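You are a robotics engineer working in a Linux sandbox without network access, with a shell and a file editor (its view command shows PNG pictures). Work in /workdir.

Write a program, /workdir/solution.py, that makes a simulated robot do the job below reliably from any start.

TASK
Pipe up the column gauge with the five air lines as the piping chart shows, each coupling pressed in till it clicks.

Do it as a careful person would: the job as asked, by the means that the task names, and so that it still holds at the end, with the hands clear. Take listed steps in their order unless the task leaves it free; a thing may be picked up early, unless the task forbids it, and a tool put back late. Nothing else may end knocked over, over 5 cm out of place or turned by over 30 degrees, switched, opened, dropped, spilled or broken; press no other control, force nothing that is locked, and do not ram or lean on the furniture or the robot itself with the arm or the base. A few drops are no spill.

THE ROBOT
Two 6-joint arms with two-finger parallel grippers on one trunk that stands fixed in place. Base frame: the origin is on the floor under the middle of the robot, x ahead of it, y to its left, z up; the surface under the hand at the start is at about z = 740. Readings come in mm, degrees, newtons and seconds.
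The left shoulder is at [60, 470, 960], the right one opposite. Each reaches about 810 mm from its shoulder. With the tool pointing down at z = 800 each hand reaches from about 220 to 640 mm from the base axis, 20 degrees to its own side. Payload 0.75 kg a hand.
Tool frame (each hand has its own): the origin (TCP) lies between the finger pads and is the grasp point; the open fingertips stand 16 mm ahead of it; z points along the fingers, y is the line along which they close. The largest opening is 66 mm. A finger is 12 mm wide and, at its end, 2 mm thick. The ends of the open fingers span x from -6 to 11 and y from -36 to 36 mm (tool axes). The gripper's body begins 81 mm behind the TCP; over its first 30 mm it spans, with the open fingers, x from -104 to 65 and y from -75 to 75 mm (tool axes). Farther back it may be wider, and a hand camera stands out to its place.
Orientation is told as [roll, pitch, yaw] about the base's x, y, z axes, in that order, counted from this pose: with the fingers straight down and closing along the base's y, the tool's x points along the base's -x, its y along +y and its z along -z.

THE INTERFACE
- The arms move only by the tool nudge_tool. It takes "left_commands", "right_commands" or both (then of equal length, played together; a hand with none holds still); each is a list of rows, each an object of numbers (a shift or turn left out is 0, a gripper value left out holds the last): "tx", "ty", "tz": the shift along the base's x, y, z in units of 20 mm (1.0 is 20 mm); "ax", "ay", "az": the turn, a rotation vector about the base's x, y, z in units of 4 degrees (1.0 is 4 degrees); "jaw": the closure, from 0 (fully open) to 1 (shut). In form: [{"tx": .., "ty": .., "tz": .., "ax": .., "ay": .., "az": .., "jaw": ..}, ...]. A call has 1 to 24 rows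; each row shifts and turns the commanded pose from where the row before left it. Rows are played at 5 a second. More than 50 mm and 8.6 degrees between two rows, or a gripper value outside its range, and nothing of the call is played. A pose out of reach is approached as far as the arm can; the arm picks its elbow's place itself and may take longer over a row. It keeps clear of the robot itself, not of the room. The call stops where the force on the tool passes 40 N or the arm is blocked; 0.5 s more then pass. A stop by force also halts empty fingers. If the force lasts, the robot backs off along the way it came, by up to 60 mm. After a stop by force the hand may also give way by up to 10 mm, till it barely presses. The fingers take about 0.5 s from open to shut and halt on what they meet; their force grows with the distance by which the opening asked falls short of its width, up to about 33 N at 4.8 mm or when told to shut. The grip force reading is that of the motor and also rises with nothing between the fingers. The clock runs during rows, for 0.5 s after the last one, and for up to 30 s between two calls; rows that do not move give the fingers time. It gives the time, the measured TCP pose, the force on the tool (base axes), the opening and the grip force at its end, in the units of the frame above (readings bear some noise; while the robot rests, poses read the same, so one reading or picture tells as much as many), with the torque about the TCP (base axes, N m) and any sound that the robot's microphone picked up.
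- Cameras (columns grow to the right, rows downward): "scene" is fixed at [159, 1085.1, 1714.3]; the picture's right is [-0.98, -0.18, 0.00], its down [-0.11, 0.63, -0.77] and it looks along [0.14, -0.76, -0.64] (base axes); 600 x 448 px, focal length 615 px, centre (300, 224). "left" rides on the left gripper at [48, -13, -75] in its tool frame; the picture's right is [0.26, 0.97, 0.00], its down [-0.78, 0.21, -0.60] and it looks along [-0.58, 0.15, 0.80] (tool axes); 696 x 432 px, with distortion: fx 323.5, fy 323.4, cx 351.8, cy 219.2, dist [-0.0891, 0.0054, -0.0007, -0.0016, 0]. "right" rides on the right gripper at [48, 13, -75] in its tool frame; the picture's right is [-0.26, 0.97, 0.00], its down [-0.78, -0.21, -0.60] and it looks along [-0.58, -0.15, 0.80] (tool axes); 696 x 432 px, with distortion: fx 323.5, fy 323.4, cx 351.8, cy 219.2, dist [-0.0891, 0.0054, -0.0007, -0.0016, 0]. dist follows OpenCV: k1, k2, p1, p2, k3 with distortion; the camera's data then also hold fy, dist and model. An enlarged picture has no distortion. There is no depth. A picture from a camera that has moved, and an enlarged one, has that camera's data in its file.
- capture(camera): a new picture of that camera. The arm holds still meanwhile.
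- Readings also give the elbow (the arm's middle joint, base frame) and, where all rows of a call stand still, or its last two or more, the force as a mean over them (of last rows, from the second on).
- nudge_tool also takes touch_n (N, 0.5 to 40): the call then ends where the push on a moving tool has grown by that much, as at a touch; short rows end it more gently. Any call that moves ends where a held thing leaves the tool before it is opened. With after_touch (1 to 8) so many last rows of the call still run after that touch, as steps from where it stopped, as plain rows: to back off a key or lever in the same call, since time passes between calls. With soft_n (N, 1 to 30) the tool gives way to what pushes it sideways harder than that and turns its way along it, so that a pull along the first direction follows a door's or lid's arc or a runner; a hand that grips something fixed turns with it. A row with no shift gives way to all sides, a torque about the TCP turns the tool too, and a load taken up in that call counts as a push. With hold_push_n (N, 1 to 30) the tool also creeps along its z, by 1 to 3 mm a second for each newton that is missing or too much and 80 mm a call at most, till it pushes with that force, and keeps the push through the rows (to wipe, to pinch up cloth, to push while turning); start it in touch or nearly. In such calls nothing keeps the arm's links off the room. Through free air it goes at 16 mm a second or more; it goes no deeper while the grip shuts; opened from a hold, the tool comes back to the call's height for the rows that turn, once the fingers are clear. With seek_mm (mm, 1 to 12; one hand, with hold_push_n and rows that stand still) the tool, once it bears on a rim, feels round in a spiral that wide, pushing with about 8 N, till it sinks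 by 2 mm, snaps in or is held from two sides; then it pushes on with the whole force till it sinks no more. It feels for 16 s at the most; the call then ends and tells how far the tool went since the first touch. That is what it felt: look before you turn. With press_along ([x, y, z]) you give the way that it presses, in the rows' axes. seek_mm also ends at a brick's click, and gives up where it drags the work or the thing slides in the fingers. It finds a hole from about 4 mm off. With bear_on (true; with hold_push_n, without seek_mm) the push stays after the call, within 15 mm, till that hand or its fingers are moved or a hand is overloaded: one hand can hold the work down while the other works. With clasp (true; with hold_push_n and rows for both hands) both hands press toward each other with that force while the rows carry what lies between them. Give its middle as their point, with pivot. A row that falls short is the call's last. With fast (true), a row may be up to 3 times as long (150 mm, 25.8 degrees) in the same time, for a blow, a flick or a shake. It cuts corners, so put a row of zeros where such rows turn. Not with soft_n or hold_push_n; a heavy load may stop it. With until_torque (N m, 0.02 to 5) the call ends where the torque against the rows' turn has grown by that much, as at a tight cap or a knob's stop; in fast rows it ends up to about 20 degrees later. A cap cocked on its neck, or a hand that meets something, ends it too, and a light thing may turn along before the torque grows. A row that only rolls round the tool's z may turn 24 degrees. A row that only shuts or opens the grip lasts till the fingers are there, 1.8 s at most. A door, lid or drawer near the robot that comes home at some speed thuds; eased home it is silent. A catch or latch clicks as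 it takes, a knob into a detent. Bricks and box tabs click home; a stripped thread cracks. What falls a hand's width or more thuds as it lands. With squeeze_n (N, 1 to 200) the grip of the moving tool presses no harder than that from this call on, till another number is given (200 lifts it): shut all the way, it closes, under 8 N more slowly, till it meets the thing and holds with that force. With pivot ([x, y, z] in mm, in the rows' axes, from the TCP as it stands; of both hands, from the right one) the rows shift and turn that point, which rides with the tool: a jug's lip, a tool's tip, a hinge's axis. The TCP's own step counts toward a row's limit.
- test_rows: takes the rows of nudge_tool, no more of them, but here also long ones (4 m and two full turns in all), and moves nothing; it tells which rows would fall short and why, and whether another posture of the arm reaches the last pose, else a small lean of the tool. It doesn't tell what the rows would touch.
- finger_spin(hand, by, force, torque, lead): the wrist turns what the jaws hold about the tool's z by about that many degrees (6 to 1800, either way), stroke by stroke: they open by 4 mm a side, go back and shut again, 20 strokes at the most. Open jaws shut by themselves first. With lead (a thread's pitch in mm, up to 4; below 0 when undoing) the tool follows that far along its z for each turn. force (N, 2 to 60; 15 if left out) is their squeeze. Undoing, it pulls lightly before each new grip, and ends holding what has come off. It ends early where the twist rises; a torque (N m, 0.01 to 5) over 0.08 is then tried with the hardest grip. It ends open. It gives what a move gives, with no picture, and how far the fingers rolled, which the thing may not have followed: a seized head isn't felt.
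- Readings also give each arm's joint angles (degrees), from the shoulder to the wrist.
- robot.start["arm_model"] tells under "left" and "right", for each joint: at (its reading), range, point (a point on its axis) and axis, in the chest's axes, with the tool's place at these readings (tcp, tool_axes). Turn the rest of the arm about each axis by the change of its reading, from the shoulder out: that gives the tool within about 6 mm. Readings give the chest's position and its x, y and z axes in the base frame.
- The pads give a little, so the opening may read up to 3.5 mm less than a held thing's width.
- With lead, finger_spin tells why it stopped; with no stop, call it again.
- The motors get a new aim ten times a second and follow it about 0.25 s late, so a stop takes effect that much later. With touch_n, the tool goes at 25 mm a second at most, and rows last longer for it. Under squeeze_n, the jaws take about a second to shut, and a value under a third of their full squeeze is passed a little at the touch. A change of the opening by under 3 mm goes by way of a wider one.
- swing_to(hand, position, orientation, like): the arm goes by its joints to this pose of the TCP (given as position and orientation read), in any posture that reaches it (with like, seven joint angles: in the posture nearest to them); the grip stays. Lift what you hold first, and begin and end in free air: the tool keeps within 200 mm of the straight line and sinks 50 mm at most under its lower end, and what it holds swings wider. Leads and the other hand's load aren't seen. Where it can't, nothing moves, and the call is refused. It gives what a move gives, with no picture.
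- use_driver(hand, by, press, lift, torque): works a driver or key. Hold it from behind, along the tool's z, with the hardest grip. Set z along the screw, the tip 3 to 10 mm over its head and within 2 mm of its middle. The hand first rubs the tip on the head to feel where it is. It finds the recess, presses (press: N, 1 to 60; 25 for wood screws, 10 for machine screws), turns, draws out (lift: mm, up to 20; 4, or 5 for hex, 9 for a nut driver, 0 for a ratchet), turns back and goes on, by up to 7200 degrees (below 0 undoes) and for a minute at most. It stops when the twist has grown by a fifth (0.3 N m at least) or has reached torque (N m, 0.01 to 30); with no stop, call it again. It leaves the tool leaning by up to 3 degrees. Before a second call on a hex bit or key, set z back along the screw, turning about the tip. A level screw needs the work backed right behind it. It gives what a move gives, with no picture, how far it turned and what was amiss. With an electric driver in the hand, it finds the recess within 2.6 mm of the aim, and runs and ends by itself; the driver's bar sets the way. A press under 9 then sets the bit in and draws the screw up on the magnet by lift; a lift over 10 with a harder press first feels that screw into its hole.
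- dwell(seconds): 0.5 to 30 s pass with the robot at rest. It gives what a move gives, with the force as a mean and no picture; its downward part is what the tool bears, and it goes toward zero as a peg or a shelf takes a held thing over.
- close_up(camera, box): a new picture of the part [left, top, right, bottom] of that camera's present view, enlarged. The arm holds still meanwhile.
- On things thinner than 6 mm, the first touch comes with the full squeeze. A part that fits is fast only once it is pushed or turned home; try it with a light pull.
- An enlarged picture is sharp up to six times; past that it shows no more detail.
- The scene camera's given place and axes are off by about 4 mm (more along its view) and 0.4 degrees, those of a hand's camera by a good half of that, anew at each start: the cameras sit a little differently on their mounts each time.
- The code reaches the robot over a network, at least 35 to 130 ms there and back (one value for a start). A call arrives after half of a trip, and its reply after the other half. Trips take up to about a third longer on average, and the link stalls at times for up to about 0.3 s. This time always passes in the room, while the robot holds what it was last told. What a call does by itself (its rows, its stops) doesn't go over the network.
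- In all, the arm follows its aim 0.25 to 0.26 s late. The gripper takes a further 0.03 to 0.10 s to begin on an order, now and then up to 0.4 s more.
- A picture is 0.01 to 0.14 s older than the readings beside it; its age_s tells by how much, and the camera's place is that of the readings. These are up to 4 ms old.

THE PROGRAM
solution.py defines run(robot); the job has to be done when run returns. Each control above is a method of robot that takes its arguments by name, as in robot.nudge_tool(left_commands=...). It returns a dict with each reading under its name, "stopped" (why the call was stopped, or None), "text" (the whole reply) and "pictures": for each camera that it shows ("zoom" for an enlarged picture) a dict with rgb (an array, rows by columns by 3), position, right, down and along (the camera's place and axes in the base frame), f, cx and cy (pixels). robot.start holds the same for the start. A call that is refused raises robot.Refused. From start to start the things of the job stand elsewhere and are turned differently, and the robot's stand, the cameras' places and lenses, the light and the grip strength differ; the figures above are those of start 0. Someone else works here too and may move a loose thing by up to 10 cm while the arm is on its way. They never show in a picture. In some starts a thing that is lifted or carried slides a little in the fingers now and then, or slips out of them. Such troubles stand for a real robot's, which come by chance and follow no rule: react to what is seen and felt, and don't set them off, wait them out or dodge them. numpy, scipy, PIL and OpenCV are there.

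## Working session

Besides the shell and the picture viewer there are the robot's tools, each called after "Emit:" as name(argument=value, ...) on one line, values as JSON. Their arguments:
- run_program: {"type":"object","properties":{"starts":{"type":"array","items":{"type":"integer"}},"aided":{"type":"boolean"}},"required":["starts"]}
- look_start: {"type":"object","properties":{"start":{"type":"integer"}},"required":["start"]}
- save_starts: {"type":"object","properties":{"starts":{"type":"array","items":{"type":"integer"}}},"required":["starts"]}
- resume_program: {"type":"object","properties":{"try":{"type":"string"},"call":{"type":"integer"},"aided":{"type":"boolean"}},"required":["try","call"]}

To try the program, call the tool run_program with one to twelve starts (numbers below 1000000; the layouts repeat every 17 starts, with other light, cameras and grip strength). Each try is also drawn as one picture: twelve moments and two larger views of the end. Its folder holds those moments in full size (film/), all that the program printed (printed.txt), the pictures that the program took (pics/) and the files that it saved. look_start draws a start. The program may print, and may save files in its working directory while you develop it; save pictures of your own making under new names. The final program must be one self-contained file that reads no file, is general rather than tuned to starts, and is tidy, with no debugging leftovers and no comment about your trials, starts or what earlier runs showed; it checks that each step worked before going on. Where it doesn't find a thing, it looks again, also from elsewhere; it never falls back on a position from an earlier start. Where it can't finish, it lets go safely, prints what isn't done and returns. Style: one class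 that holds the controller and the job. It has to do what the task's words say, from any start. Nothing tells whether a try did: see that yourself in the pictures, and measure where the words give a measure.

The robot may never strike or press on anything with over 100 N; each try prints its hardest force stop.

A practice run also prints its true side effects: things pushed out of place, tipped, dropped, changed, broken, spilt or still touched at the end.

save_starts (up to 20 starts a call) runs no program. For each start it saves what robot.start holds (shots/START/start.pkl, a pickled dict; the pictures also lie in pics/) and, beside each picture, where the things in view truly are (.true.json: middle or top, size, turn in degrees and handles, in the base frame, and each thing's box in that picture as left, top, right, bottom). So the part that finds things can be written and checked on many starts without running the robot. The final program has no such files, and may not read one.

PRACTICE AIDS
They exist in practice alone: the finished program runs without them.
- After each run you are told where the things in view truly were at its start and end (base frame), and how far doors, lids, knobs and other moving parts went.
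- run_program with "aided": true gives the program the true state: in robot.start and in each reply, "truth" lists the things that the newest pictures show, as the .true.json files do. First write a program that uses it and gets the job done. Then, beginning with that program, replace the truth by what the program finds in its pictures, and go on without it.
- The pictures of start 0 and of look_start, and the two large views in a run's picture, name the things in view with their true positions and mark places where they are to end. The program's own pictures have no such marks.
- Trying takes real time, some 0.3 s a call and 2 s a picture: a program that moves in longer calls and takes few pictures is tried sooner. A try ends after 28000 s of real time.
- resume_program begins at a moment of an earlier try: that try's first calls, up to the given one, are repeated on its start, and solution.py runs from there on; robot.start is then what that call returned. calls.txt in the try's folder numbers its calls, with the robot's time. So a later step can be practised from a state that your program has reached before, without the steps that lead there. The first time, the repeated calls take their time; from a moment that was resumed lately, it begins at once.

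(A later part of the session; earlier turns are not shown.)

```bash
cd /workdir && cat src/c_job.py
```

```text
class GaugePiper:
    """Drives the two arms and does the job."""

    def __init__(self, robot):
        self.robot = robot
        self.reading = robot.start
        self.lens, self.mount = {}, {}
        for hand in SIDE:
            self.lens[hand] = make_view(robot.start["pictures"][hand])
            tcp, axes = self.pose(hand)
            self.mount[hand] = (self.lens[hand].p - tcp) @ axes, axes.T @ self.lens[hand].R
        self.row_origin, self.row_axes = None, np.eye(3)
        self.camera_error = {hand: np.zeros(6) for hand in SIDE}    # turn and shift, high over the table
        self.port_offsets = {hand: {} for hand in SIDE}             # port -> where the hand found it instead
        self.loose, self.courses, self.strands, self.crossings = {}, {}, {}, []
        self.seated = {}                                            # port -> colour
        self.moves = {colour: [] for colour in CHART}               # where it was laid since it was last plugged
        self.missed_grips, self.missed_ports = [], []
        self.unlatched = {}                                         # port -> how to push on its coupling again
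        self.held = NOMINAL_HOLD
        self.clicked = False

    # ------------------------------------------------------------------------------------------ moving

    def call(self, name, **arguments):
        reply = getattr(self.robot, name)(**arguments)
        if "left_position" in reply:
            self.reading = reply
        self.clicked |= any(word in str(reply.get("heard", "")) for word in ("snap", "click"))
        dbg_call(self, name, arguments, reply)  #D
        return reply

    def pose(self, hand):
        turned = Rotation.from_euler("xyz", self.reading[hand + "_orientation"], degrees=True).as_matrix()
        return np.array(self.reading[hand + "_position"], float), turned @ np.diag([-1.0, 1, -1])

    def opening(self, hand):
        return self.reading[hand + "_grip_width"]

    def holds(self, hand):
        return 9 < self.opening(hand) < 14.2

    def play(self, paths, step=40, opening=None, rest=0, **options):
        """Move hands through poses, counted from where they are measured to be. False if stopped."""
        rows = {}
        for hand, path in paths.items():
            rows[hand] = []
            for (p, R), (q, S) in zip([self.pose(hand)] + path, path):
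                shift, swing = q - p, turn_of(S @ R.T)
                count = int(np.ceil(max(norm(shift) / step, norm(swing) / 8.4, 1)))
                rows[hand] += [row_of(shift / count, swing / count)] * count
        count = max(map(len, rows.values())) + rest
        jaw = {} if opening is None else {"jaw": 1 - opening / FULL_OPENING}
        for first in range(0, count, 24):
            commands = {hand + "_commands": [{**row, **jaw} for row in (own + [{}] * (count - len(own)))[first:first + 24]]
                        for hand, own in rows.items()}
            if self.call("nudge_tool", **commands, **options)["stopped"]:
                return False
        return True

    def move(self, hand, tcp, axes=None, **options):
        return self.play({hand: [(tcp, self.pose(hand)[1] if axes is None else axes)]}, **options)

    def shift(self, hand, by, **options):
        return self.move(hand, self.pose(hand)[0] + by, **options)

    def set_fingers(self, hand, opening):
        self.call("nudge_tool", **{hand + "_commands": [{"jaw": 1 - opening / FULL_OPENING}]})

    def felt(self, hand, *rows):
        """The mean force on the tool once it has come to rest after these rows."""
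        reply = self.call("nudge_tool", **{hand + "_commands": [*rows, {}, {}, {}]})
        return np.array(reply.get(hand + "_mean force", reply[hand + "_contact_force"]), float)

    def bear(self, hand, point, force, wanted):
        """Change the force on a point of the tool toward a wanted one, by flexing the soft joints."""
        tcp, axes = self.pose(hand)
        base, elbow, wrist = shoulder(hand), np.array(self.reading[hand + "_elbow"]), tcp - HAND_LENGTH * axes[:, 2]
        across = unit(np.cross(UP, wrist - base))
        joints = np.array([UP, across, across, unit(wrist - elbow), unit(np.cross(wrist - elbow, axes[:, 2])), axes[:, 2]])
        pivots = np.array([base, base, elbow, wrist, wrist, wrist])
        flex = np.cross(joints, tcp + axes @ point - pivots) @ (force - wanted) * 0.8e-3 / JOINT_STIFFNESS
        shift, swing = flex @ np.cross(joints, tcp - pivots), np.degrees(flex @ joints)
        share = 8 / max(norm(shift), 8)
        return self.felt(hand, row_of(share * shift, share * swing))

    def come_down(self, hand, tcp, axes, heights, within=0.8, **options):
        """Lower the tool over a point in stages; each stage makes up for what the soft joints left."""
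        for height in heights:
            if not self.move(hand, tcp + height * UP, axes, step=12, **options):
                return False
        for _ in range(4):
            miss = tcp + heights[-1] * UP - self.pose(hand)[0]
            if norm(miss[:2]) < within and abs(miss[2]) < 3:
                break
            if not self.move(hand, self.pose(hand)[0] + miss * [1, 1, 0.5], axes, **options):
                break
        dbg("   down miss", tcp + heights[-1] * UP - self.pose(hand)[0], _)  #D
        return norm((tcp - self.pose(hand)[0])[:2]) < 4

    def route(self, hand, tcp, yaw, lean, tether=None):
        """The shortest way to a pose that suits the wrist; the hand turns upright if it has to."""
        start, axes = self.pose(hand)
        yaw0, lean0 = yaw_and_lean(axes)
        hubs = []
        for share in (0, 0.5, 1):
            out = (start + share * (tcp - start) - shoulder(hand)) * [1, 1, 0]
            hub = shoulder(hand) + unit(out) * np.clip(norm(out), 290, 500)
            hub[2] = max(start[2] + share * (tcp[2] - start[2]), CARRY_Z)
            if self.row_origin is not None:
                hub -= self.row_axes[:, 0] * max(self.from_row(hub)[0] + 110, 0)
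            hubs.append(hub)
        best = (np.inf, None)
        for swing in (wrap(yaw - yaw0), wrap(yaw - yaw0) - np.copysign(360, wrap(yaw - yaw0))):
            ways = [[]] + [[(*hub, yaw0, 0), (*hub, yaw0 + swing, 0)] for hub in hubs]
            ways += [[(*hubs[0], yaw0, 0), (*hubs[2], yaw0 + swing, 0)]]
            for way in ways:
                corners = np.array([(*start, yaw0, lean0), *way, (*tcp, yaw0 + swing, lean)])
                steps = np.concatenate([np.linspace(a, b, 2 + int(max(norm(b[:3] - a[:3]) / 35, norm(b[3:] - a[3:]) / 8)))[1:]
                                        for a, b in zip(corners, corners[1:])])
                path = [(s[:3], tool_axes(*s[3:])) for s in steps]
                best = min(best, (self.route_cost(hand, path, tether), path), key=lambda pair: pair[0])
        if best[0] > 100: dbg("   route cost", best[0], len(best[1]))  #D
        return best[1]

    def route_cost(self, hand, path, tether):
        cost, before = len(path), None
        for tcp, axes in path:
            now = posture(hand, tcp, axes)
            if now is None:
                cost += 200
                continue
            if before and max(abs(now.roll - before.roll), abs(now.spin - before.spin)) > 50:
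                cost += 1000
            cost += 0.5 * max(18 - now.bend, 0) + 300 * self.collides(tcp, axes)
            if tether:
                cost += max(norm(tcp - tether[0]) - tether[1], 0)
            before = now
        return cost

    def travel(self, hand, tcp, yaw, lean, tether=None, **options):
        done = self.play({hand: self.route(hand, tcp, yaw, lean, tether)}, rest=1, **options)
        p, R = self.pose(hand)
        if not done or norm(p - tcp) > 30 or self.reading[hand + "_joint angles"][5] < 0: dbg("   travel", done, p - tcp, turn_of(R @ tool_axes(yaw, lean).T), self.reading[hand + "_joint angles"])  #D
        return done and norm(p - tcp) < 45 and norm(turn_of(R @ tool_axes(yaw, lean).T)) < 10

    def rise(self, hand, z=CARRY_Z, **options):
        tcp = self.pose(hand)[0]
        return tcp[2] > z - 10 or self.shift(hand, (z - tcp[2]) * UP, **{"step": 20, **options})

    def park(self, hand):
        self.travel(hand, np.array([300, 430 * SIDE[hand], 1080]), 180, 0)

    # ------------------------------------------------------------------------------------------ looking

    def picture(self, hand, box, error=np.zeros(6)):
        """An enlarged picture, with the tool's pose and the fingers as they stand in it."""
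        view = make_view(self.call("close_up", camera=hand, box=[float(b) for b in box])["pictures"]["zoom"])
        offset, mounted = self.mount[hand]
        view.tcp = view.p - view.R @ mounted.T @ offset + error[3:]
        view.R = turn(error[:3]) @ view.R
        view.axes = view.R @ mounted.T
        view.p = view.tcp + view.axes @ offset
        view.fingers = [view.tcp + finger_points(self.opening(hand), side) @ view.axes.T for side in (1, -1)]
        return view

    def picture_of(self, hand, points):
        lens, (tcp, axes), (offset, mounted) = self.lens[hand], self.pose(hand), self.mount[hand]
        lens.p, lens.R = tcp + axes @ offset, axes @ mounted
        pixels, size = project(lens, points), np.array(lens.rgb.shape[1::-1])
        half = size / 2 * np.clip(1.12 * np.max(np.ptp(pixels, axis=0) / size), 1 / 6, 0.98)
        middle = np.clip((pixels.min(0) + pixels.max(0)) / 2, half, size - half)
        return self.picture(hand, np.r_[middle - half, middle + half])

    def look_down(self, x, y, apart=270):
        """Pictures of a strip across the table, from both hands, in the part of the view clear of the fingers."""
        paths = {}
        for hand, side in SIDE.items():
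            eye = np.array([np.clip(x - 170, 215, 390), y + side * apart, TABLE_Z + 430])
            tilt = 22.5 + bearing([eye[2] - TABLE_Z, x - eye[0]])
            offset, mounted = self.mount[hand]
            axes = turn(-self.camera_error[hand][:3]) @ turn([0, -tilt, 0]) @ np.array([[0, 1, 0], [1, 0, 0], [0, 0, -1]]) @ mounted.T
            tcp = eye - axes @ offset
            paths[hand] = self.route(hand, tcp, *yaw_and_lean(axes))[:-1] + [(tcp, axes)]
        self.play(paths, opening=0, rest=3)
        height, width = self.lens["left"].rgb.shape[:2]
        return [(hand, self.picture(hand, [left * width, 0, (left + 0.475) * width, 0.475 * height], self.camera_error[hand]))
                for hand in SIDE for left in (0.07, 0.455)]

    def find_ports(self):
        """Place the row of ports and, with it, learn how each hand's camera is off."""
        sightings = {hand: [] for hand in SIDE}
        for attempt, (x, y, apart) in enumerate(((520, 0, 230), (620, 0, 230), (570, 0, 330), (440, 0, 230), (700, 0, 180))):
            for hand, view in self.look_down(x, y, apart):
                sightings[hand] += [(view, nut) for nut in find_nuts(top_view(view, NUT_Z))]
            matched = {hand: [(*seen[k], port) for k, port in match_row([nut for _, nut in seen])] for hand, seen in sightings.items()}
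            if min(len({port for _, _, port in found}) for found in matched.values()) < (6 if attempt < 2 else 4):
                continue

            def misses(x):
                errors = x[3:].reshape(2, 6)
                terms = [x[2:3] / 2, (errors / [3.5, 3.5, 3.5, 6, 6, 6]).ravel()]
                for error, found in zip(errors, matched.values()):
                    for view, nut, port in found:
                        eye = view.tcp + error[3:] + turn(error[:3]) @ (view.p - view.tcp)
                        ray = turn(error[:3]) @ (nut - view.p)
                        spot = eye + ray * (NUT_Z - eye[2]) / ray[2]
                        terms.append((spot - PORTS[port] * level(x[2] + 90))[:2] / 2 - x[:2] / 2)
                return np.concatenate(terms)

            first = np.median([nut[:2] - [0, PORTS[port]] for found in matched.values() for _, nut, port in found], 0)
            fit = least_squares(misses, np.r_[first, np.zeros(13)], loss="soft_l1")
            dbg("ROW", fit.x, [len(f) for f in matched.values()], np.median(np.abs(fit.fun[13:])), np.abs(fit.fun[:13]).max())  #D
            if np.median(np.abs(fit.fun[13:])) < 2 and np.abs(fit.fun[:13]).max() < 3.5:
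                self.row_origin, self.row_axes = np.r_[fit.x[:2], NUT_Z], turn([0, 0, fit.x[2]])
                self.camera_error = dict(zip(SIDE, fit.x[3:].reshape(2, 6)))
                return True
        return False

    def free_ports(self, colour):
        return [port for port in CHART[colour] if port not in self.seated]

    def survey(self, again=0):
        """Find the loose couplings and the hoses; each time it is done again, from somewhat elsewhere."""
        nudge = 35 * np.array([np.sin(2.4 * again), 2 * np.sin(1.3 * again)])
        tops = [top_view(view, LYING_Z) for ahead in (-85, -225)
                for _, view in self.look_down(*(self.row_origin[:2] + [ahead, 30] + nudge))]
        self.read_table(tops)

    def read_table(self, tops):
        untouched = [colour for colour in CHART if len(self.free_ports(colour)) == 2]
        whole = join_tops(tops, self.row_origin[:2] + [-320, -600], (290, 1240), untouched)
        found = []
        for top in tops:
            for colour in filter(self.free_ports, CHART):
                for end in find_couplings(top, colour):
                    end.score *= 1 - 0.3 * ramp(norm((end.p - top.eye)[:2]), 250, 500)
                    found.append(end)
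        self.loose = {colour: [] for colour in CHART}
        for end in sorted(found, key=lambda end: -end.score * 0.5**len(self.misses_at(end))):
            x, y, _ = self.from_row(end.p)
            if (TABLE_FRONT - 20 < x < BLOCK_FRONT + 10 and abs(y - 20) < 600
                    and len(self.loose[end.colour]) < len(self.free_ports(end.colour))
                    and all(norm(end.p - other.p) > (35 if other.colour == end.colour else 9) for other in self.ends())):
                self.loose[end.colour].append(end)
        self.read_hoses(whole)
        dbg_survey(self, whole, tops)  #D

    def read_hoses(self, whole):
        """Follow each unfinished line, and see which lies on which and how much room each coupling has."""
        courses = {}
        for colour in filter(self.free_ports, CHART):
            tips = [self.port(port)[:2] for port in CHART[colour] if port in self.seated]
            tips = hose_tips(whole, colour, tips + [(end.p - 17 * level(end.yaw))[:2] for end in self.loose[colour]])
            if len(tips) == 2:
                courses[colour] = trace_hose(whole, colour, tips)
        self.crossings = find_crossings(whole, courses, self.loose)
        self.courses = {colour: course + whole.corner for colour, course in courses.items()}
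        self.strands = find_strands(whole)
        for colour, course in self.courses.items():
            self.strands[colour] = self.strands[colour][cdist(self.strands[colour], course).min(1) < 7]
        if "black" not in courses:
< truncated lines 265-619 >
...ivels] for z in range(5, 18, 3)]
            fits.append(fit_coupling(view, groups, 7))
            if fits[0].share > 0.6:
                break
        fit = max(fits, key=lambda fit: fit.share)
        held = (fit.p - view.tcp) @ view.axes, view.axes.T @ fit.R
        dbg("   held %.2f" % fit.share, held[0], turn_of(held[1]))  #D
        if fit.share > 0.45:
            self.held = held
        return fit.share > 0.5 and norm(turn_of(nominal.T @ held[1])) < 18

    def nose(self):
        """The tip of the held coupling, in the tool frame."""
        return self.held[0] + HALF_LENGTH * self.held[1][:, 2]

    def locate_port(self, hand, guess, span):
        """Look at a port's nut: where the nose has to go, how level things seem to lean, if a hose is in the way."""
        tcp, axes = self.pose(hand)
        points = guess.p - 3 * UP + (10 + span) * STAR
        if span < 8:
            points = np.r_[points, tcp + axes @ self.held[0] + 5 * STAR]
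        view = self.picture_of(hand, points)
        if span < 8:
            before = view.tcp + view.axes @ self.held[0], view.axes @ self.held[1]
            fit = fit_outline(view, coupling_outline, before, HELD_LEEWAY)
            dbg("   drift %.2f" % fit.share, (fit.p - before[0]) @ view.axes, turn_of(before[1].T @ fit.R))  #D
            if fit.share > 0.45:
                self.held = (fit.p - view.tcp) @ view.axes, view.axes.T @ fit.R
            elif not self.measure_held(hand):
                return None
        nut = fit_nut(view, guess.p, guess.leaning @ self.row_axes, span)
        dbg("   nut %.2f" % nut.share, nut.p - guess.p, turn_of(nut.R))  #D
        if nut.share < 0.55 or norm(nut.p - guess.p) > 1.3 * span + 5:
            return None
        leaning = nut.R @ self.row_axes.T
        tip = view.tcp + view.axes @ self.nose()
        covered = span < 20 and hose_at_nut(view, nut, tip)
        if covered > 0.45: dbg("   covered %.2f" % covered)  #D
        # A poor fit is unsure of the distance, so along the line of sight it is weighed against the guess.
        ray, doubt = unit(nut.p - view.p), 0.5 + 7 * max(0.88 - nut.share, 0)
        place = nut.p + ray * ((guess.p - nut.p) @ ray) * doubt**2 / (doubt**2 + guess.doubt**2 + 2.5)
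        return SimpleNamespace(p=tip + (place - tip) @ leaning, leaning=leaning, doubt=doubt, covered=covered > 0.62)

    def aim(self, hand, place, leaning):
        """The tool's pose with the nose's tip at a place and the coupling upright."""
        axes = self.pose(hand)[1]
        axes = turn(np.degrees(np.cross(axes @ self.held[1][:, 2], -leaning[:, 2]))) @ axes
        return place - axes @ self.nose(), axes

    def line_up(self, hand, port, plan, tether=None):
        over = self.port(port) - plan.ahead * self.row_axes[:, 0] + 80 * UP
        return self.travel(hand, over, plan.yaw, GRIP_LEAN - 90, tether, step=30)

    def sight_port(self, hand, port, plan, span):
        """Look for a port's nut, from up to three sides, near where this hand found the nearest other port."""
        known = self.port_offsets[hand]
        place = self.port(port) + (known[min(known, key=lambda other: abs(PORTS[other] - PORTS[port]))] if known else 0)
        frame = np.array([level(plan.yaw), level(plan.yaw + 90), UP]).T
        for stand in ((18 + span, 16, 24), (18 + span, -16, 24), (span, 0, 30)):
            if not self.move(hand, *self.aim(hand, place + frame @ stand, np.eye(3)), step=25, rest=2):
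                return None
            seen = self.locate_port(hand, SimpleNamespace(p=place, leaning=np.eye(3), doubt=span), span)
            if seen:
                dbg("   port off", seen.p - self.port(port), seen.p - place)  #D
                return seen
        return None

    def align(self, hand, ports):
        """Learn how far off the hand is in the posture for pressing, at a port that can't be taken for another."""
        for port in ports:
            plan = self.plan_plug(hand, port)
            dbg("ALIGN", hand, port, plan)  #D
            seen = plan and self.line_up(hand, port, plan) and self.sight_port(hand, port, plan, 35)
            if seen:
                self.port_offsets[hand][port] = seen.p - self.port(port)
            if plan:
                self.line_up(hand, port, plan)
            if seen:
                return

    def plug(self, hand, port, plan, tether):
        """Carry the held coupling to a port, coming from the front, and press it in. True if it stays there."""
        sweeps, presses, tried = 0, 0, any(miss[0] == port for miss in self.missed_ports)
        for _ in range(3):
            if not (self.line_up(hand, port, plan, tether) and self.holds(hand)):
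                return False
            seen = self.measure_held(hand) and self.sight_port(hand, port, plan, 15)
            if seen:
                break
            self.missed_ports.append((port, hand, plan.yaw))
            self.rise(hand, TABLE_Z + 115)
            plan = self.plan_plug(hand, port)
        while seen and presses < 4:
            if not (self.come_down(hand, *self.aim(hand, seen.p, seen.leaning), (18, 11), within=2.5) and self.holds(hand)):
                return False
            seen = (self.locate_port(hand, seen, 5) or seen.covered and sweeps < 3 and seen
                    or self.sight_port(hand, port, plan, 15))
            if not seen or seen.covered and sweeps >= 3 and not tried:
                return False
            if seen.covered and sweeps < 3 or presses > sweeps + 1:
                self.sweep(hand, seen, (-1)**sweeps * SIDE[hand])
                sweeps += 1
            elif self.press_in(hand, port, plan, seen):
                self.port_offsets[hand][port] = seen.p - self.port(port)
                return True
            elif not (self.holds(hand) and self.measure_held(hand)):
                return False
            else:
                presses += 1
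        return False

    def sweep(self, hand, seen, side):
        """Draw the nose past the nut, toward the front and then across, to push off a hose that lies on it."""
        for stroke in ([(17, 18), (-38, 18)], [(-19, 22), (-19, -23)]):
            start, stop = seen.p + (np.array(stroke) * [1, side]) @ self.row_axes[:, :2].T
            self.come_down(hand, *self.aim(hand, start, seen.leaning), (18, 6, -3), within=2, touch_n=12)
            self.move(hand, *self.aim(hand, stop - 3 * UP, seen.leaning), step=8)
            self.shift(hand, 22 * UP, step=10)
        dbg("   swept", side)  #D

    def press_in(self, hand, port, plan, seen):
        """Press the coupling in by the grip, then by its collar; if it doesn't click, draw it out. True if it is in."""
        mouth, axes = self.aim(hand, seen.p, seen.leaning)
        collar = mouth + (axes @ (self.nose() - FINGER_CORNER)) @ seen.leaning + 34 * UP - 2 * level(plan.yaw)
        self.clicked = False
        entered = self.insert(hand, mouth, axes)
        started = entered and not self.clicked and (not self.holds(hand) or self.in_socket(hand, seen.p))
        if started:
            self.push_home(hand, collar, axes)
        if self.clicked:
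            return True
        if started:
            self.grip_again(hand, mouth - 9 * UP, axes)
        self.move(hand, mouth + 15 * UP, step=6)
        dbg("   pulled", self.pose(hand)[0] - mouth, self.reading[hand + "_contact_force"])  #D
        if started and self.holds(hand) and self.in_socket(hand, seen.p):
            self.shift(hand, -12 * UP, step=6)
            self.unlatched[port] = hand, plan, collar, axes
        return port in self.unlatched

    def insert(self, hand, mouth, axes):
        """Lower the nose into the socket, feeling round for it if need be, and press. False if it didn't enter."""
        def sunk():
            return mouth[2] - self.pose(hand)[0][2]

        self.come_down(hand, mouth, axes, (7, 4))
        force = idle = self.felt(hand)
        for _ in range(12):
            if self.clicked or sunk() > 5.5 or force[2] > idle[2] + 7:
                break
            if force[2] < idle[2] + 2.5:
                aside = (mouth - self.pose(hand)[0]) * [1, 1, 0] * (sunk() < 0)
                force = self.felt(hand, row_of(aside - 2 * UP, 0 * UP))
            else:
                force = self.bear(hand, self.nose(), force, np.r_[idle[:2], force[2] + 2])
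            dbg("      in", self.pose(hand)[0] - mouth, force - idle)  #D
        if -2.3 < sunk() < 4.5 and not self.clicked:
            self.call("nudge_tool", **{hand + "_commands": [{}] * 3}, press_along=[0, 0, -1], hold_push_n=9, seek_mm=4)
            force = self.felt(hand)
            dbg("   seek", self.clicked, self.pose(hand)[0] - mouth, force)  #D
        entered = sunk() > 4.5 and norm((mouth - self.pose(hand)[0])[:2]) < 6.5
        self.press(hand, self.nose(), force, idle, GRIP_PUSH if entered else 0, 16 - sunk())
        return entered

    def press(self, hand, point, force, idle, hardest, deepest):
        """Press down ever harder, with no force sideways, till it clicks; then ease off."""
        start = self.pose(hand)[0]
        for _ in range(16):
            went = self.pose(hand)[0] - start
            if self.clicked or force[2] > hardest or -went[2] > deepest or norm(went[:2]) > 5:
                break
            force = self.bear(hand, point, force, np.r_[idle[:2] / 2, force[2] + 4])
            dbg("      pr", self.pose(hand)[0] - start, force)  #D
        dbg("   press", self.clicked, _, self.pose(hand)[0] - start, force)  #D
        for _ in range(3):
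            if norm(force - idle) > 5:
                force = self.bear(hand, point, force, idle)

    def in_socket(self, hand, place):
        self.measure_held(hand)
        tcp, axes = self.pose(hand)
        tip = tcp + axes @ self.nose() - place
        dbg("   socket", tip)  #D
        return norm(tip[:2]) < 7 and tip[2] < -5

    def push_home(self, hand, collar, axes):
        """Push on the back of the collar, with a finger on each side of the hose; this can't slide as a grip does."""
        for hardest in (24, 30):
            self.set_fingers(hand, 22)
            self.move(hand, collar + 12 * UP, axes, step=10)
            self.come_down(hand, collar, axes, (7,))
            self.set_fingers(hand, HOSE_OPENING)
            self.come_down(hand, collar, axes, (3,))
            force = idle = self.felt(hand)
            for _ in range(8):
                miss = collar - self.pose(hand)[0]
                if self.clicked or force[2] > idle[2] + 5 or miss[2] > 6:
                    break
                force = self.felt(hand, row_of(miss * [0.5, 0.5, 0] - 2.5 * UP, 0 * UP))
            dbg("   top", self.pose(hand)[0] - collar, force)  #D
            self.press(hand, FINGER_CORNER, force, idle, hardest, 10)
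            if self.clicked:
                return

    def grip_again(self, hand, tcp, axes):
        """Take hold of a coupling that stands in its socket unlatched."""
        self.set_fingers(hand, 26)
        self.come_down(hand, tcp, axes, (14, 6, 0), within=1.5)
        self.set_fingers(hand, 0)
        dbg("   again", self.opening(hand))  #D

    def latch(self, port):
        """Push once more on a coupling that stuck in its socket; what was caught under it may be gone by now."""
        hand, plan, collar, axes = self.unlatched[port]
        self.park(OTHER[hand])
        self.set_fingers(hand, 36)
        self.clicked = False
        if self.line_up(hand, port, plan) and self.move(hand, collar + 12 * UP, axes, step=15):
            self.push_home(hand, collar, axes)
        self.let_go(hand)
        if self.clicked:
            del self.unlatched[port]

    def let_go(self, hand):
        """Open the fingers and draw them back along their length, out from under any hose."""
        self.set_fingers(hand, 30)
        axes = self.pose(hand)[1]
        self.shift(hand, -45 * axes[:, 2], step=15)
        self.shift(hand, -45 * axes[:, 2], step=25)
        self.rise(hand)

    def put_back(self, hand, end, grip):
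        """Lay a coupling that couldn't be plugged on the table again."""
        self.rise(hand, TABLE_Z + 115)
        ahead = self.from_row(self.pose(hand)[0])[0]
        self.shift(hand, -self.row_axes[:, 0] * max(ahead + 100, 0), step=25)
        if self.holds(hand):
            plugs = {(other, port): self.plan_plug(other, port) for other in SIDE for port in CHART[end.colour]}
            spot = self.plan_lay_down(hand, end, grip, plugs)[1] or variant(end, held=end.p)
            self.lay_down(hand, spot, grip, self.tether(end.colour))

    def carry_out(self, step):
        hand, end, tether = step.hand, step.end, self.tether(step.end.colour)
        self.park(OTHER[hand])
        if not (self.pick_hose if end.tail else self.pick)(hand, end, step.grip):
            dbg("  PICK FAILED")  #D
            self.missed_grips.append((end.colour, end.p, hand))
        elif step.port is None:
            self.moves[end.colour].append(step.spot.p)
            self.lay_down(hand, step.spot, step.grip, tether and (tether[0], tether[1] - end.tail))
        else:
            if step.drag:
                self.travel(hand, step.drag.p, step.drag.yaw, 0, step=25)
            if self.holds(hand) and self.plug(hand, step.port, step.plug, tether):
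                self.seated[step.port], self.moves[end.colour] = end.colour, []
            else:
                dbg("  PLUG FAILED", self.opening(hand))  #D
                dbg_scene(self, self.port(step.port))  #D
                self.missed_ports.append((step.port, hand, step.plug.yaw))
                self.put_back(hand, end, step.grip)
        self.let_go(hand)

    # ------------------------------------------------------------------------------------------ the job

    def pipe_up(self):
        for hand, ports in LONE_PORTS.items():
            self.park(OTHER[hand])
            self.align(hand, ports)
        fruitless = 0
        while len(self.seated) < len(PORTS) and fruitless < 10:
            done = len(self.seated)
            self.survey(fruitless)
            step = self.choose()
            if step:
                self.carry_out(step)
            fruitless = 0 if len(self.seated) > done else fruitless + 1
        for port in list(self.unlatched):
            self.latch(port)

    def run(self):
        try:
            if self.find_ports():
                self.pipe_up()
            else:
                print("The row of ports was not found.")
        except self.robot.Refused as refusal:
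            print(f"The robot refused a call: {refusal}")
            for hand in filter(self.holds, SIDE):
                self.let_go(hand)
        for hand in SIDE:
            self.park(hand)
        for port in self.unlatched:
            print(f"Not done: the coupling in port {port} has not clicked.")
        for colour in filter(self.free_ports, CHART):
            print(f"Not done: the {colour} line is not in port {' or '.join(self.free_ports(colour))}.")


def run(robot):
    GaugePiper(robot).run()
```

```bash
cd /workdir && sed -n 262,625p src/c_job.py
```

```text
        for colour, course in self.courses.items():
            self.strands[colour] = self.strands[colour][cdist(self.strands[colour], course).min(1) < 7]
        if "black" not in courses:
            self.strands["black"] = np.zeros((0, 2))
        for end in self.ends():
            body = end.p[:2] + patch(range(-20, 10, 2), (-6, -2, 2, 6)) @ turn([0, 0, -end.yaw])[:2, :2]
            self.strands[end.colour] = np.r_[self.strands[end.colour], body]
        for end in self.ends():
            end.clearance = clearance(self.strands, end.colour, end.p, end.yaw)

    def ends(self):
        return [end for ends in self.loose.values() for end in ends]

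    def misses_at(self, end):
        """The hands that have failed to take this coupling where it lies."""
        return [hand for colour, p, hand in self.missed_grips if colour == end.colour and norm(p - end.p) < 30]

    # ------------------------------------------------------------------------------------------ planning

    def port(self, name):
        return self.row_origin + PORTS[name] * self.row_axes[:, 1]

    def from_row(self, points):
        return (points - self.row_origin) @ self.row_axes

    def collides(self, tcp, axes):
        """Whether the hand would meet the blocks, a seated coupling or what stands behind the ports."""
        if self.row_origin is None:
            return False
        x, y, z = self.from_row(tcp + HAND @ axes.T).T
        tops = np.select([x > 70, x > 32, x > BLOCK_FRONT - 6], [250, 75, 2], -np.inf)
        tops[(np.abs(y - 30) > 430) & (x < 70)] = -np.inf
        for port in self.seated:
            tops[np.hypot(x, y - PORTS[port]) < 20] = 34
        return bool(np.any(z < tops))

    def plan_grip(self, hand, centre, yaw, lean=GRIP_LEAN, skews=(0, 6, -6, 12, -12, 17, -17), tilt=0):
        """How this hand can grip a lying coupling, or None."""
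        for skew in skews:
            grip = SimpleNamespace(skew=skew, lean=lean, tilt=tilt)
            tcp, axes = grip_pose(centre, yaw, grip)
            low, high = posture(hand, tcp, axes), posture(hand, tcp + 90 * UP, axes)
            if (low and high and low.twist < 166 and abs(low.spin - high.spin) < 50
                    and not self.collides(tcp - 0.9 * tilt * self.row_axes[:, 0], axes)):
                grip.cost = abs(wrap(2 * skew)) / 2 + tilt + 0.4 * max(low.reach - 560, 0) + max(15 - min(low.bend, high.bend), 0)
                return grip
        return None

    def plan_plug(self, hand, port):
        """The tool's yaw for pressing a coupling into this port and how far ahead the hand lines up, or None."""
        best = None
        for azimuth in range(-60, 61, 5):
            yaw = bearing(self.row_axes[:, 0]) + 180 + azimuth
            axes = tool_axes(yaw, GRIP_LEAN - 90)
            tcp = self.port(port) + 28 * UP - 10 * level(yaw + 180)
            there = posture(hand, tcp, axes)
            for ahead in (130, 100, 70):
                before = posture(hand, tcp + 50 * UP - ahead * self.row_axes[:, 0], axes)
                if there and before and before.reach > 230 and abs(there.spin - before.spin) < 60 and not self.collides(tcp, axes):
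                    cost = (0.15 * abs(azimuth) + 0.6 * max(38 - there.bend, 0) + 0.5 * max(20 - before.bend, 0)
                            + 0.3 * max(there.reach - 550, 0) + 0.5 * max(abs(there.spin) - 155, 0) + 0.1 * (130 - ahead)
                            + 12 * sum(miss[:2] == (port, hand) and abs(wrap(miss[2] - yaw)) < 15 for miss in self.missed_ports))
                    if best is None or cost < best.cost:
                        best = SimpleNamespace(yaw=yaw, ahead=ahead, cost=cost)
                    break
        return best

    def readiness(self, centre, yaw, ports, plugs):
        """The cost of taking a coupling from such a place straight to one of these ports; inf if no hand can."""
        costs = [np.inf]
        for hand in SIDE:
            ways = [plugs[hand, port].cost for port in ports if plugs[hand, port]]
            grip = ways and self.plan_grip(hand, centre, yaw)
            if grip:
                costs.append(grip.cost + min(ways))
        return min(costs)

    def spots(self):
        """Places on the table, well away from its edges and from the blocks."""
        return [self.row_origin + self.row_axes @ [x, y, LYING_Z - NUT_Z]
                for x in range(TABLE_FRONT + 45, -100, 35) for y in range(-490, 531, 40)]

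    def prospect(self, colour, place, port, far_port, plugs):
        """How well the far end will lie once the first is in its port: the hose turns it and pushes it outward."""
        out = (place - self.port(port)) * [1, 1, 0]
        pushed = self.port(port) + unit(out) * (LINE_LENGTH[colour] - ARCH)
        brink = norm(out) < LINE_LENGTH[colour] - 150 and self.from_row(pushed)[0] < TABLE_FRONT + 25
        cramped = ramp(self.from_row(place)[0], BLOCK_FRONT - 60, BLOCK_FRONT - 30)
        return min(self.readiness(place, bearing(out), [far_port], plugs), 40) + 80 * brink + 40 * cramped

    def plan_drag(self, hand, far, port, far_port, plugs):
        """Where the first end has to be carried on its way, so that the far end comes to lie well: (cost, place)."""
        length = LINE_LENGTH[far.colour]
        best = (np.inf, None)
        if norm((far.p - self.port(port))[:2]) < length - 60:
            best = (0.6 * self.prospect(far.colour, far.p, port, far_port, plugs), None)
        span = np.sqrt(length**2 - (CARRY_Z - LYING_Z)**2)
        for spot in self.spots():
            pull = norm(far.p - spot) - span
            lands, yaw = spot + span * unit(far.p - spot), bearing(far.p - spot)
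            if pull < 20 or norm((lands - self.port(port))[:2]) > length - 90 or self.from_row(lands)[0] > -85:
                continue
            way = spot + (CARRY_Z - LYING_Z) * UP
            if 8 + pull / 25 < best[0] and posture(hand, way, tool_axes(yaw + 180, 0)):
                cost = (8 + pull / 25 + 0.6 * self.prospect(far.colour, lands, port, far_port, plugs)
                        + 4 * min(clutter(self.strands, far.colour, lands, 30), 4)
                        + 0.03 * max(self.from_row(way)[0] + 170, 0))
                best = min(best, (cost, SimpleNamespace(p=way, yaw=yaw + 180)), key=lambda pair: pair[0])
        return best

    def anchor(self, end):
        """Where the rest of a line is seated or lies, and how far from there this end is best laid down."""
        length, tether = LINE_LENGTH[end.colour], self.tether(end.colour)
        others = [other.p for other in self.loose[end.colour] if other is not end]
        if tether or others:
            return (tether[0], tether[1] - ARCH) if tether else (others[0], length - 30)
        tip = np.r_[self.courses.get(end.colour, [end.p[:2]])[-1], LYING_Z]
        return tip, min(norm(end.p - tip) + 40, length)

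    def plan_lay_down(self, hand, end, grip, plugs):
        """A clear place to which this hand can move a coupling and from which it can be plugged: (cost, place)."""
        free, tether = self.free_ports(end.colour), self.tether(end.colour)
        source, stretch = self.anchor(end)
        margin = 150 if len(self.loose[end.colour]) < len(free) == 2 else min(1.5 * end.tail, 130)
        best = (np.inf, None)
        for spot in self.spots():
            if norm(spot - end.p) < 45 + end.tail or tether and norm(spot - source) > tether[1] - 30:
                continue
            cost = (norm(spot - end.p) / 40 + 0.05 * max(min(norm(spot - self.port(port)) for port in free) - 200, 0)
                    + 15 * sum(norm(spot - tried) < 50 for tried in self.moves[end.colour])
                    + 0.3 * max(TABLE_FRONT + margin - self.from_row(spot)[0], 0))
            natural = bearing(spot - source)
            cost += 0.15 * max(stretch - norm(spot - source), 0) + 0.3 * max(abs(wrap(natural - end.yaw)) - 90, 0)
            for twist in (0, 30, -30, 60, -60):
                held = spot - end.tail * level(natural + twist)
                ahead = self.from_row(held)[0]
                if cost + abs(twist) / 10 > best[0] or not TABLE_FRONT + 30 < ahead < BLOCK_FRONT - 40:
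                    continue
                there = self.plan_grip(hand, held, natural + twist, grip.lean, [grip.skew])
                if there:
                    ready = [min(self.readiness(spot, natural + twist / 3 + swing, free, plugs), 70) for swing in (-18, 18)]
                    total = (cost + abs(twist) / 10 + there.cost + np.mean(ready)
                             + 8 * min(clutter(self.strands, end.colour, spot, 35), 6))
                    place = SimpleNamespace(p=spot, held=held, yaw=natural + twist)
                    best = min(best, (total, place), key=lambda pair: pair[0])
                    break
        return best

    def tether(self, colour):
        """The seated end of a line and how far from it the other end may be carried, or None."""
        for port in CHART[colour]:
            if port in self.seated:
                return self.port(port) + 30 * UP, LINE_LENGTH[colour] - 50
        return None

    def trouble(self, hand, end):
        """How badly a coupling lies: among other lines, poorly seen, or missed before."""
        misses = self.misses_at(end)
        crowding = 80 if end.clearance < 5 else 40 * ramp(end.clearance, 13, 8)
        return crowding + 20 * len(misses) + 15 * misses.count(hand) + 120 * max(0.55 - end.score, 0)

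    def depth(self, colour):
        """Lines are taken from the top of the heap, so that none drags another along."""
        return (45 if len(self.free_ports(colour)) == 2 else 80) * min(sum(lower == colour for _, lower in self.crossings), 2)

    def hindrance(self, colour, port, far):
        """How much the hose would be in the way afterwards: slack on the table, or a loop across free ports."""
        if len(self.free_ports(colour)) == 1:
            right, left = sorted(PORTS[name] for name in CHART[colour])
            return 18 * sum(right < PORTS[name] < left for name in PORTS if name not in self.seated)
        slack = LINE_LENGTH[colour] - norm((far.p - self.port(port))[:2]) if far else 0
        return 10 + 0.25 * max(slack - 130, 0) + 0.03 * max(-PORTS[port], 0)

    def plugging_steps(self, hand, end, plugs):
        grip, free = self.plan_grip(hand, end.p, end.yaw), self.free_ports(end.colour)
        far = next((other for other in self.loose[end.colour] if other is not end), None)
        for port in free:
            if not grip or not plugs[hand, port]:
                continue
            cost, drag = 0, None
            if len(free) == 2:
                far_port = free[1 - free.index(port)]
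                cost, drag = self.plan_drag(hand, far, port, far_port, plugs) if far else (60, None)
                cost += 25 * bool(far and (end.p - far.p) @ (self.port(port) - self.port(far_port)) < 0)
            cost += self.trouble(hand, end) + grip.cost + 0.5 * plugs[hand, port].cost
            cost += 15 * sum(miss[0] == port for miss in self.missed_ports)
            rank = self.depth(end.colour) + self.hindrance(end.colour, port, far)
            yield SimpleNamespace(cost=cost, rank=rank, hand=hand, end=end, grip=grip, port=port, plug=plugs[hand, port], drag=drag)

    def moving_steps(self, hand, end, plugs):
        """A coupling may be moved with any grip; among other lines or after a miss an upright one is surest."""
        upright = self.misses_at(end) or end.clearance < 11 or end.tail
        leans = (0, 18, GRIP_LEAN, -15) if upright else (GRIP_LEAN, 18, 0, -15)
        free = self.free_ports(end.colour)
        lone = len(self.loose[end.colour]) < len(free) == 2
        needless = not end.tail and self.readiness(end.p, end.yaw, free, plugs) + self.trouble(hand, end) < 20
        for about in (0, 180):
            for tilt, lean in product((0, GRIP_TILT), leans):
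                grip = self.plan_grip(hand, end.p, end.yaw, lean, about + np.array([0, 10, -10]), tilt)
                cost, spot = self.plan_lay_down(hand, end, grip, plugs) if grip else (np.inf, None)
                if spot:
                    cost = 45 + 0.7 * self.trouble(hand, end) + grip.cost + 0.5 * cost + about / 20 + 60 * (lone or needless)
                    rank = 0.5 * self.depth(end.colour) + 15 * len(self.moves[end.colour])
                    yield SimpleNamespace(cost=cost, rank=rank, hand=hand, end=end, grip=grip, port=None, spot=spot)
                    break

    def hose_grips(self, colour):
        """Places on a hose by which its far end can be fetched; each stands in for a coupling with that tail."""
        course = self.courses.get(colour, np.zeros((0, 2)))
        start = ARCH - 20 if self.tether(colour) else 17
        for k in range(len(course) - 25, 10, -25):
            along = start + np.linalg.norm(np.diff(course[:k:5], axis=0), axis=1).sum()
            p, yaw = np.r_[course[k], LYING_Z], bearing(course[k + 10] - course[k - 10])
            tail = max(LINE_LENGTH[colour] - along, 40)
            if TABLE_FRONT + 20 < self.from_row(p)[0] < BLOCK_FRONT - 30 and along > 2.4 * start and tail < 260:
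                yield SimpleNamespace(colour=colour, p=p, yaw=yaw, tail=tail, score=0.5 - tail / 800,
                                      clearance=clearance(self.strands, colour, p, yaw) - 4)

    def choose(self):
        """The next step: plug a coupling that lies well, else move one to a better place, if need be by its hose."""
        plugs = {(hand, port): self.plan_plug(hand, port) for hand in SIDE for port in PORTS}

        def steps_of(kind, ends):
            return [step for end in ends for hand in SIDE for step in kind(hand, end, plugs) if step.cost < np.inf]

        steps = steps_of(self.plugging_steps, self.ends())
        if not any(step.cost + self.depth(step.end.colour) < 45 for step in steps):
            steps += steps_of(self.moving_steps, self.ends())
            for colour in CHART:
                usable = {id(step.end) for step in steps if step.end.colour == colour and len(self.misses_at(step.end)) < 3}
                if len(usable) < min(len(self.free_ports(colour)), 1):
                    steps += steps_of(self.moving_steps, self.hose_grips(colour))
        dbg_steps(self, steps)  #D
        return min(steps, key=lambda step: step.cost + step.rank, default=None)

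    # ------------------------------------------------------------------------------------------ handling

    def locate_lying(self, hand, end):
        """Find a coupling anew, from over the place where it was seen; None if it is gone."""
        view = self.picture_of(hand, end.p + 67 * STAR[[0, 1, 3, 4]])
        top = top_view(view, end.p[2])
        found = [other for other in find_couplings(top, end.colour) if norm(other.p - end.p) < 65]
        if not found:
            dbg_top(self, top, found, save=True)  #D
            return None
        best = max(found, key=lambda other: other.score - 0.003 * norm(other.p - end.p))
        dbg("   lying %.2f" % best.score, best.p - end.p)  #D
        return best if fit_lying(view, best, range(-14, 15, 7), 3) or best.score > 0.5 else None

    def approach(self, hand, end, grip):
        tcp, axes = grip_pose(end.p, end.yaw, grip)
        over = np.r_[tcp[:2] - 1.8 * grip.tilt * self.row_axes[:2, 0], CARRY_Z - 20]
        if grip.tilt:
            return self.travel(hand, over - [60, 0, 0], end.yaw + grip.skew, grip.lean, opening=FULL_OPENING) and self.move(hand, over, axes, rest=1)
        return self.travel(hand, over, end.yaw + grip.skew, grip.lean, opening=FULL_OPENING)

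    def hover(self, hand, end, grip):
        """Bring the open fingers close over a lying coupling. Gives the tool's pose for gripping it, or None."""
        for _ in range(3):
            if not self.approach(hand, end, grip):
                return None
            planned, end = end, self.locate_lying(hand, end)
            if end and norm((end.p - planned.p)[:2]) < 35 and abs(wrap(end.yaw - planned.yaw)) < 20:
                break
            if not (end and self.plan_grip(hand, end.p, end.yaw, grip.lean, [grip.skew], grip.tilt)):
                return None
        tcp, axes = grip_pose(end.p, end.yaw, grip)
        self.move(hand, tcp + 55 * UP, axes, opening=LOOK_OPENING)
        if not self.come_down(hand, tcp, axes, (42, 32) if grip.tilt else (35, 22), within=2.5):
            return None
        view = self.picture_of(hand, end.p + 34 * STAR[[0, 1, 3, 4]])
        if not fit_lying(view, end, (-4, 0, 4), 8):
            fit_lying(view, end, (-10, -5, 0, 5, 10), 17)
        return grip_pose(end.p, end.yaw, grip)

    def pick(self, hand, end, grip):
        """Grip a lying coupling, sliding the fingers down close beside it, and lift it. True if it is held."""
        goal = self.hover(hand, end, grip)
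        if not goal:
            return False
        tcp, axes = goal
        if grip.tilt:
            tcp = self.rake(hand, tcp, axes)
        elif not (self.move(hand, tcp + 18 * UP, axes, opening=PICK_OPENING, rest=1)
                  and self.come_down(hand, tcp, axes, (13, 8), within=1.2, touch_n=15)):
            return False
        self.set_fingers(hand, SNUG_OPENING)
        for touch in (6, 11):
            self.move(hand, tcp - 5 * UP, axes, step=5, touch_n=touch)
            dbg("   touch", self.pose(hand)[0] - tcp, self.reading["stopped"] is not None, self.reading[hand + "_contact_force"])  #D
            if self.pose(hand)[0][2] < tcp[2] + 3:
                break
        if self.pose(hand)[0][2] > tcp[2] + 7:
            return False
        self.set_fingers(hand, 0)
        dbg("   width", self.opening(hand))  #D
        lifted = self.holds(hand) and self.rise(hand, step=15) and self.holds(hand)
        if not lifted: dbg("   then", self.opening(hand))  #D
        return lifted

    def rake(self, hand, tcp, axes):
        """Slide the fingers down a block's front and draw the coupling between them away from it. Gives the new place."""
        front = -self.row_axes[:, 0]
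        self.come_down(hand, tcp + 12 * front, axes, (30, 18), within=2.5, opening=PICK_OPENING)
        self.move(hand, tcp + 18 * UP - front, step=5, touch_n=8)
        dbg("   rake", self.pose(hand)[0] - tcp, self.reading["stopped"] is not None, self.reading[hand + "_contact_force"])  #D
        for _ in range(3):
            self.shift(hand, (tcp[2] - self.pose(hand)[0][2]) * UP, step=5, touch_n=7)
            dbg("   rake", self.pose(hand)[0] - tcp, self.reading["stopped"] is not None, self.reading[hand + "_contact_force"])  #D
            if self.pose(hand)[0][2] < tcp[2] + 5:
                break
        dbg_scene(self, tcp + 25 * UP, 90); dbg_hand(self, hand, tcp)  #D
        self.shift(hand, 35 * front, step=6)
        dbg("   rake", self.pose(hand)[0] - tcp, self.reading["stopped"] is not None, self.reading[hand + "_contact_force"])  #D
        return np.r_[self.pose(hand)[0][:2], tcp[2]]

    def pick_hose(self, hand, end, grip):
        """Grip a hose where it lies on the table, and lift it. True if it is held."""
        if not self.approach(hand, end, grip):
            return False
        place = end.p
        for height in (45, 30):
            top = top_view(self.picture_of(hand, place + 45 * STAR[[0, 1, 3, 4]]), TABLE_Z + 3)
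            points = find_strands(top)[end.colour]
            dbg_top(self, top, [], save=True)  #D
            if len(points) < 10:
                return False
            nearest = points[cdist(points, [place[:2]]).argmin()]
            place = np.r_[points[cdist(points, [nearest])[:, 0] < 8].mean(0), LYING_Z]
            tcp, axes = grip_pose(place, end.yaw, grip)
            dbg("   hose", place - end.p)  #D
            if norm(place - end.p) > 40 or not self.come_down(hand, tcp, axes, (height + 10, height), within=2):
                return False
        self.set_fingers(hand, 24)
        self.come_down(hand, tcp, axes, (18,), touch_n=10)
        for touch in (6, 9):
            self.move(hand, tcp - 18 * UP, axes, step=5, touch_n=touch)
            dbg("   touch", self.pose(hand)[0] - tcp, self.reading["stopped"] is not None, self.reading[hand + "_contact_force"])  #D
        self.set_fingers(hand, 0)
        dbg("   width", self.opening(hand))  #D
        return self.opening(hand) > 1 and self.rise(hand, CARRY_Z + 20, step=15) and self.opening(hand) > 1

    def lay_down(self, hand, spot, grip, tether):
        tcp, axes = grip_pose(spot.held, spot.yaw, variant(grip, tilt=0))
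        if self.travel(hand, np.r_[tcp[:2], CARRY_Z], spot.yaw + grip.skew, grip.lean, tether, step=30):
            self.move(hand, tcp + 25 * UP, axes, step=20)
            self.move(hand, tcp - 10 * UP, step=5, touch_n=6)

    def measure_held(self, hand):
        """See how the coupling sits in the fingers. False if it can't be pressed in like that."""
        tcp, axes = self.pose(hand)
        nominal, middle = NOMINAL_HOLD[1], np.array([0, 0, 11.6])
        frame = np.r_[middle + 31 * nominal[:, 2] + 9 * STAR, middle - 4 * nominal[:, 2] + 7 * STAR]
        view = self.picture_of(hand, tcp + frame @ axes.T)
        swivels = [view.axes @ nominal @ turn([0, swivel, 0]) for swivel in range(-18, 19, 6)]
        fits = []
        for back in (GRIP_BACK, 0):
            groups = [[(view.tcp + view.axes @ [0, 0, z] + back * R[:, 2], R) for R in swivels] for z in range(5, 18, 3)]
            fits.append(fit_coupling(view, groups, 7))
            if fits[0].share > 0.6:
                break
        fit = max(fits, key=lambda fit: fit.share)
        held = (fit.p - view.tcp) @ view.axes, view.axes.T @ fit.R
        dbg("   held %.2f" % fit.share, held[0], turn_of(held[1]))  #D
```

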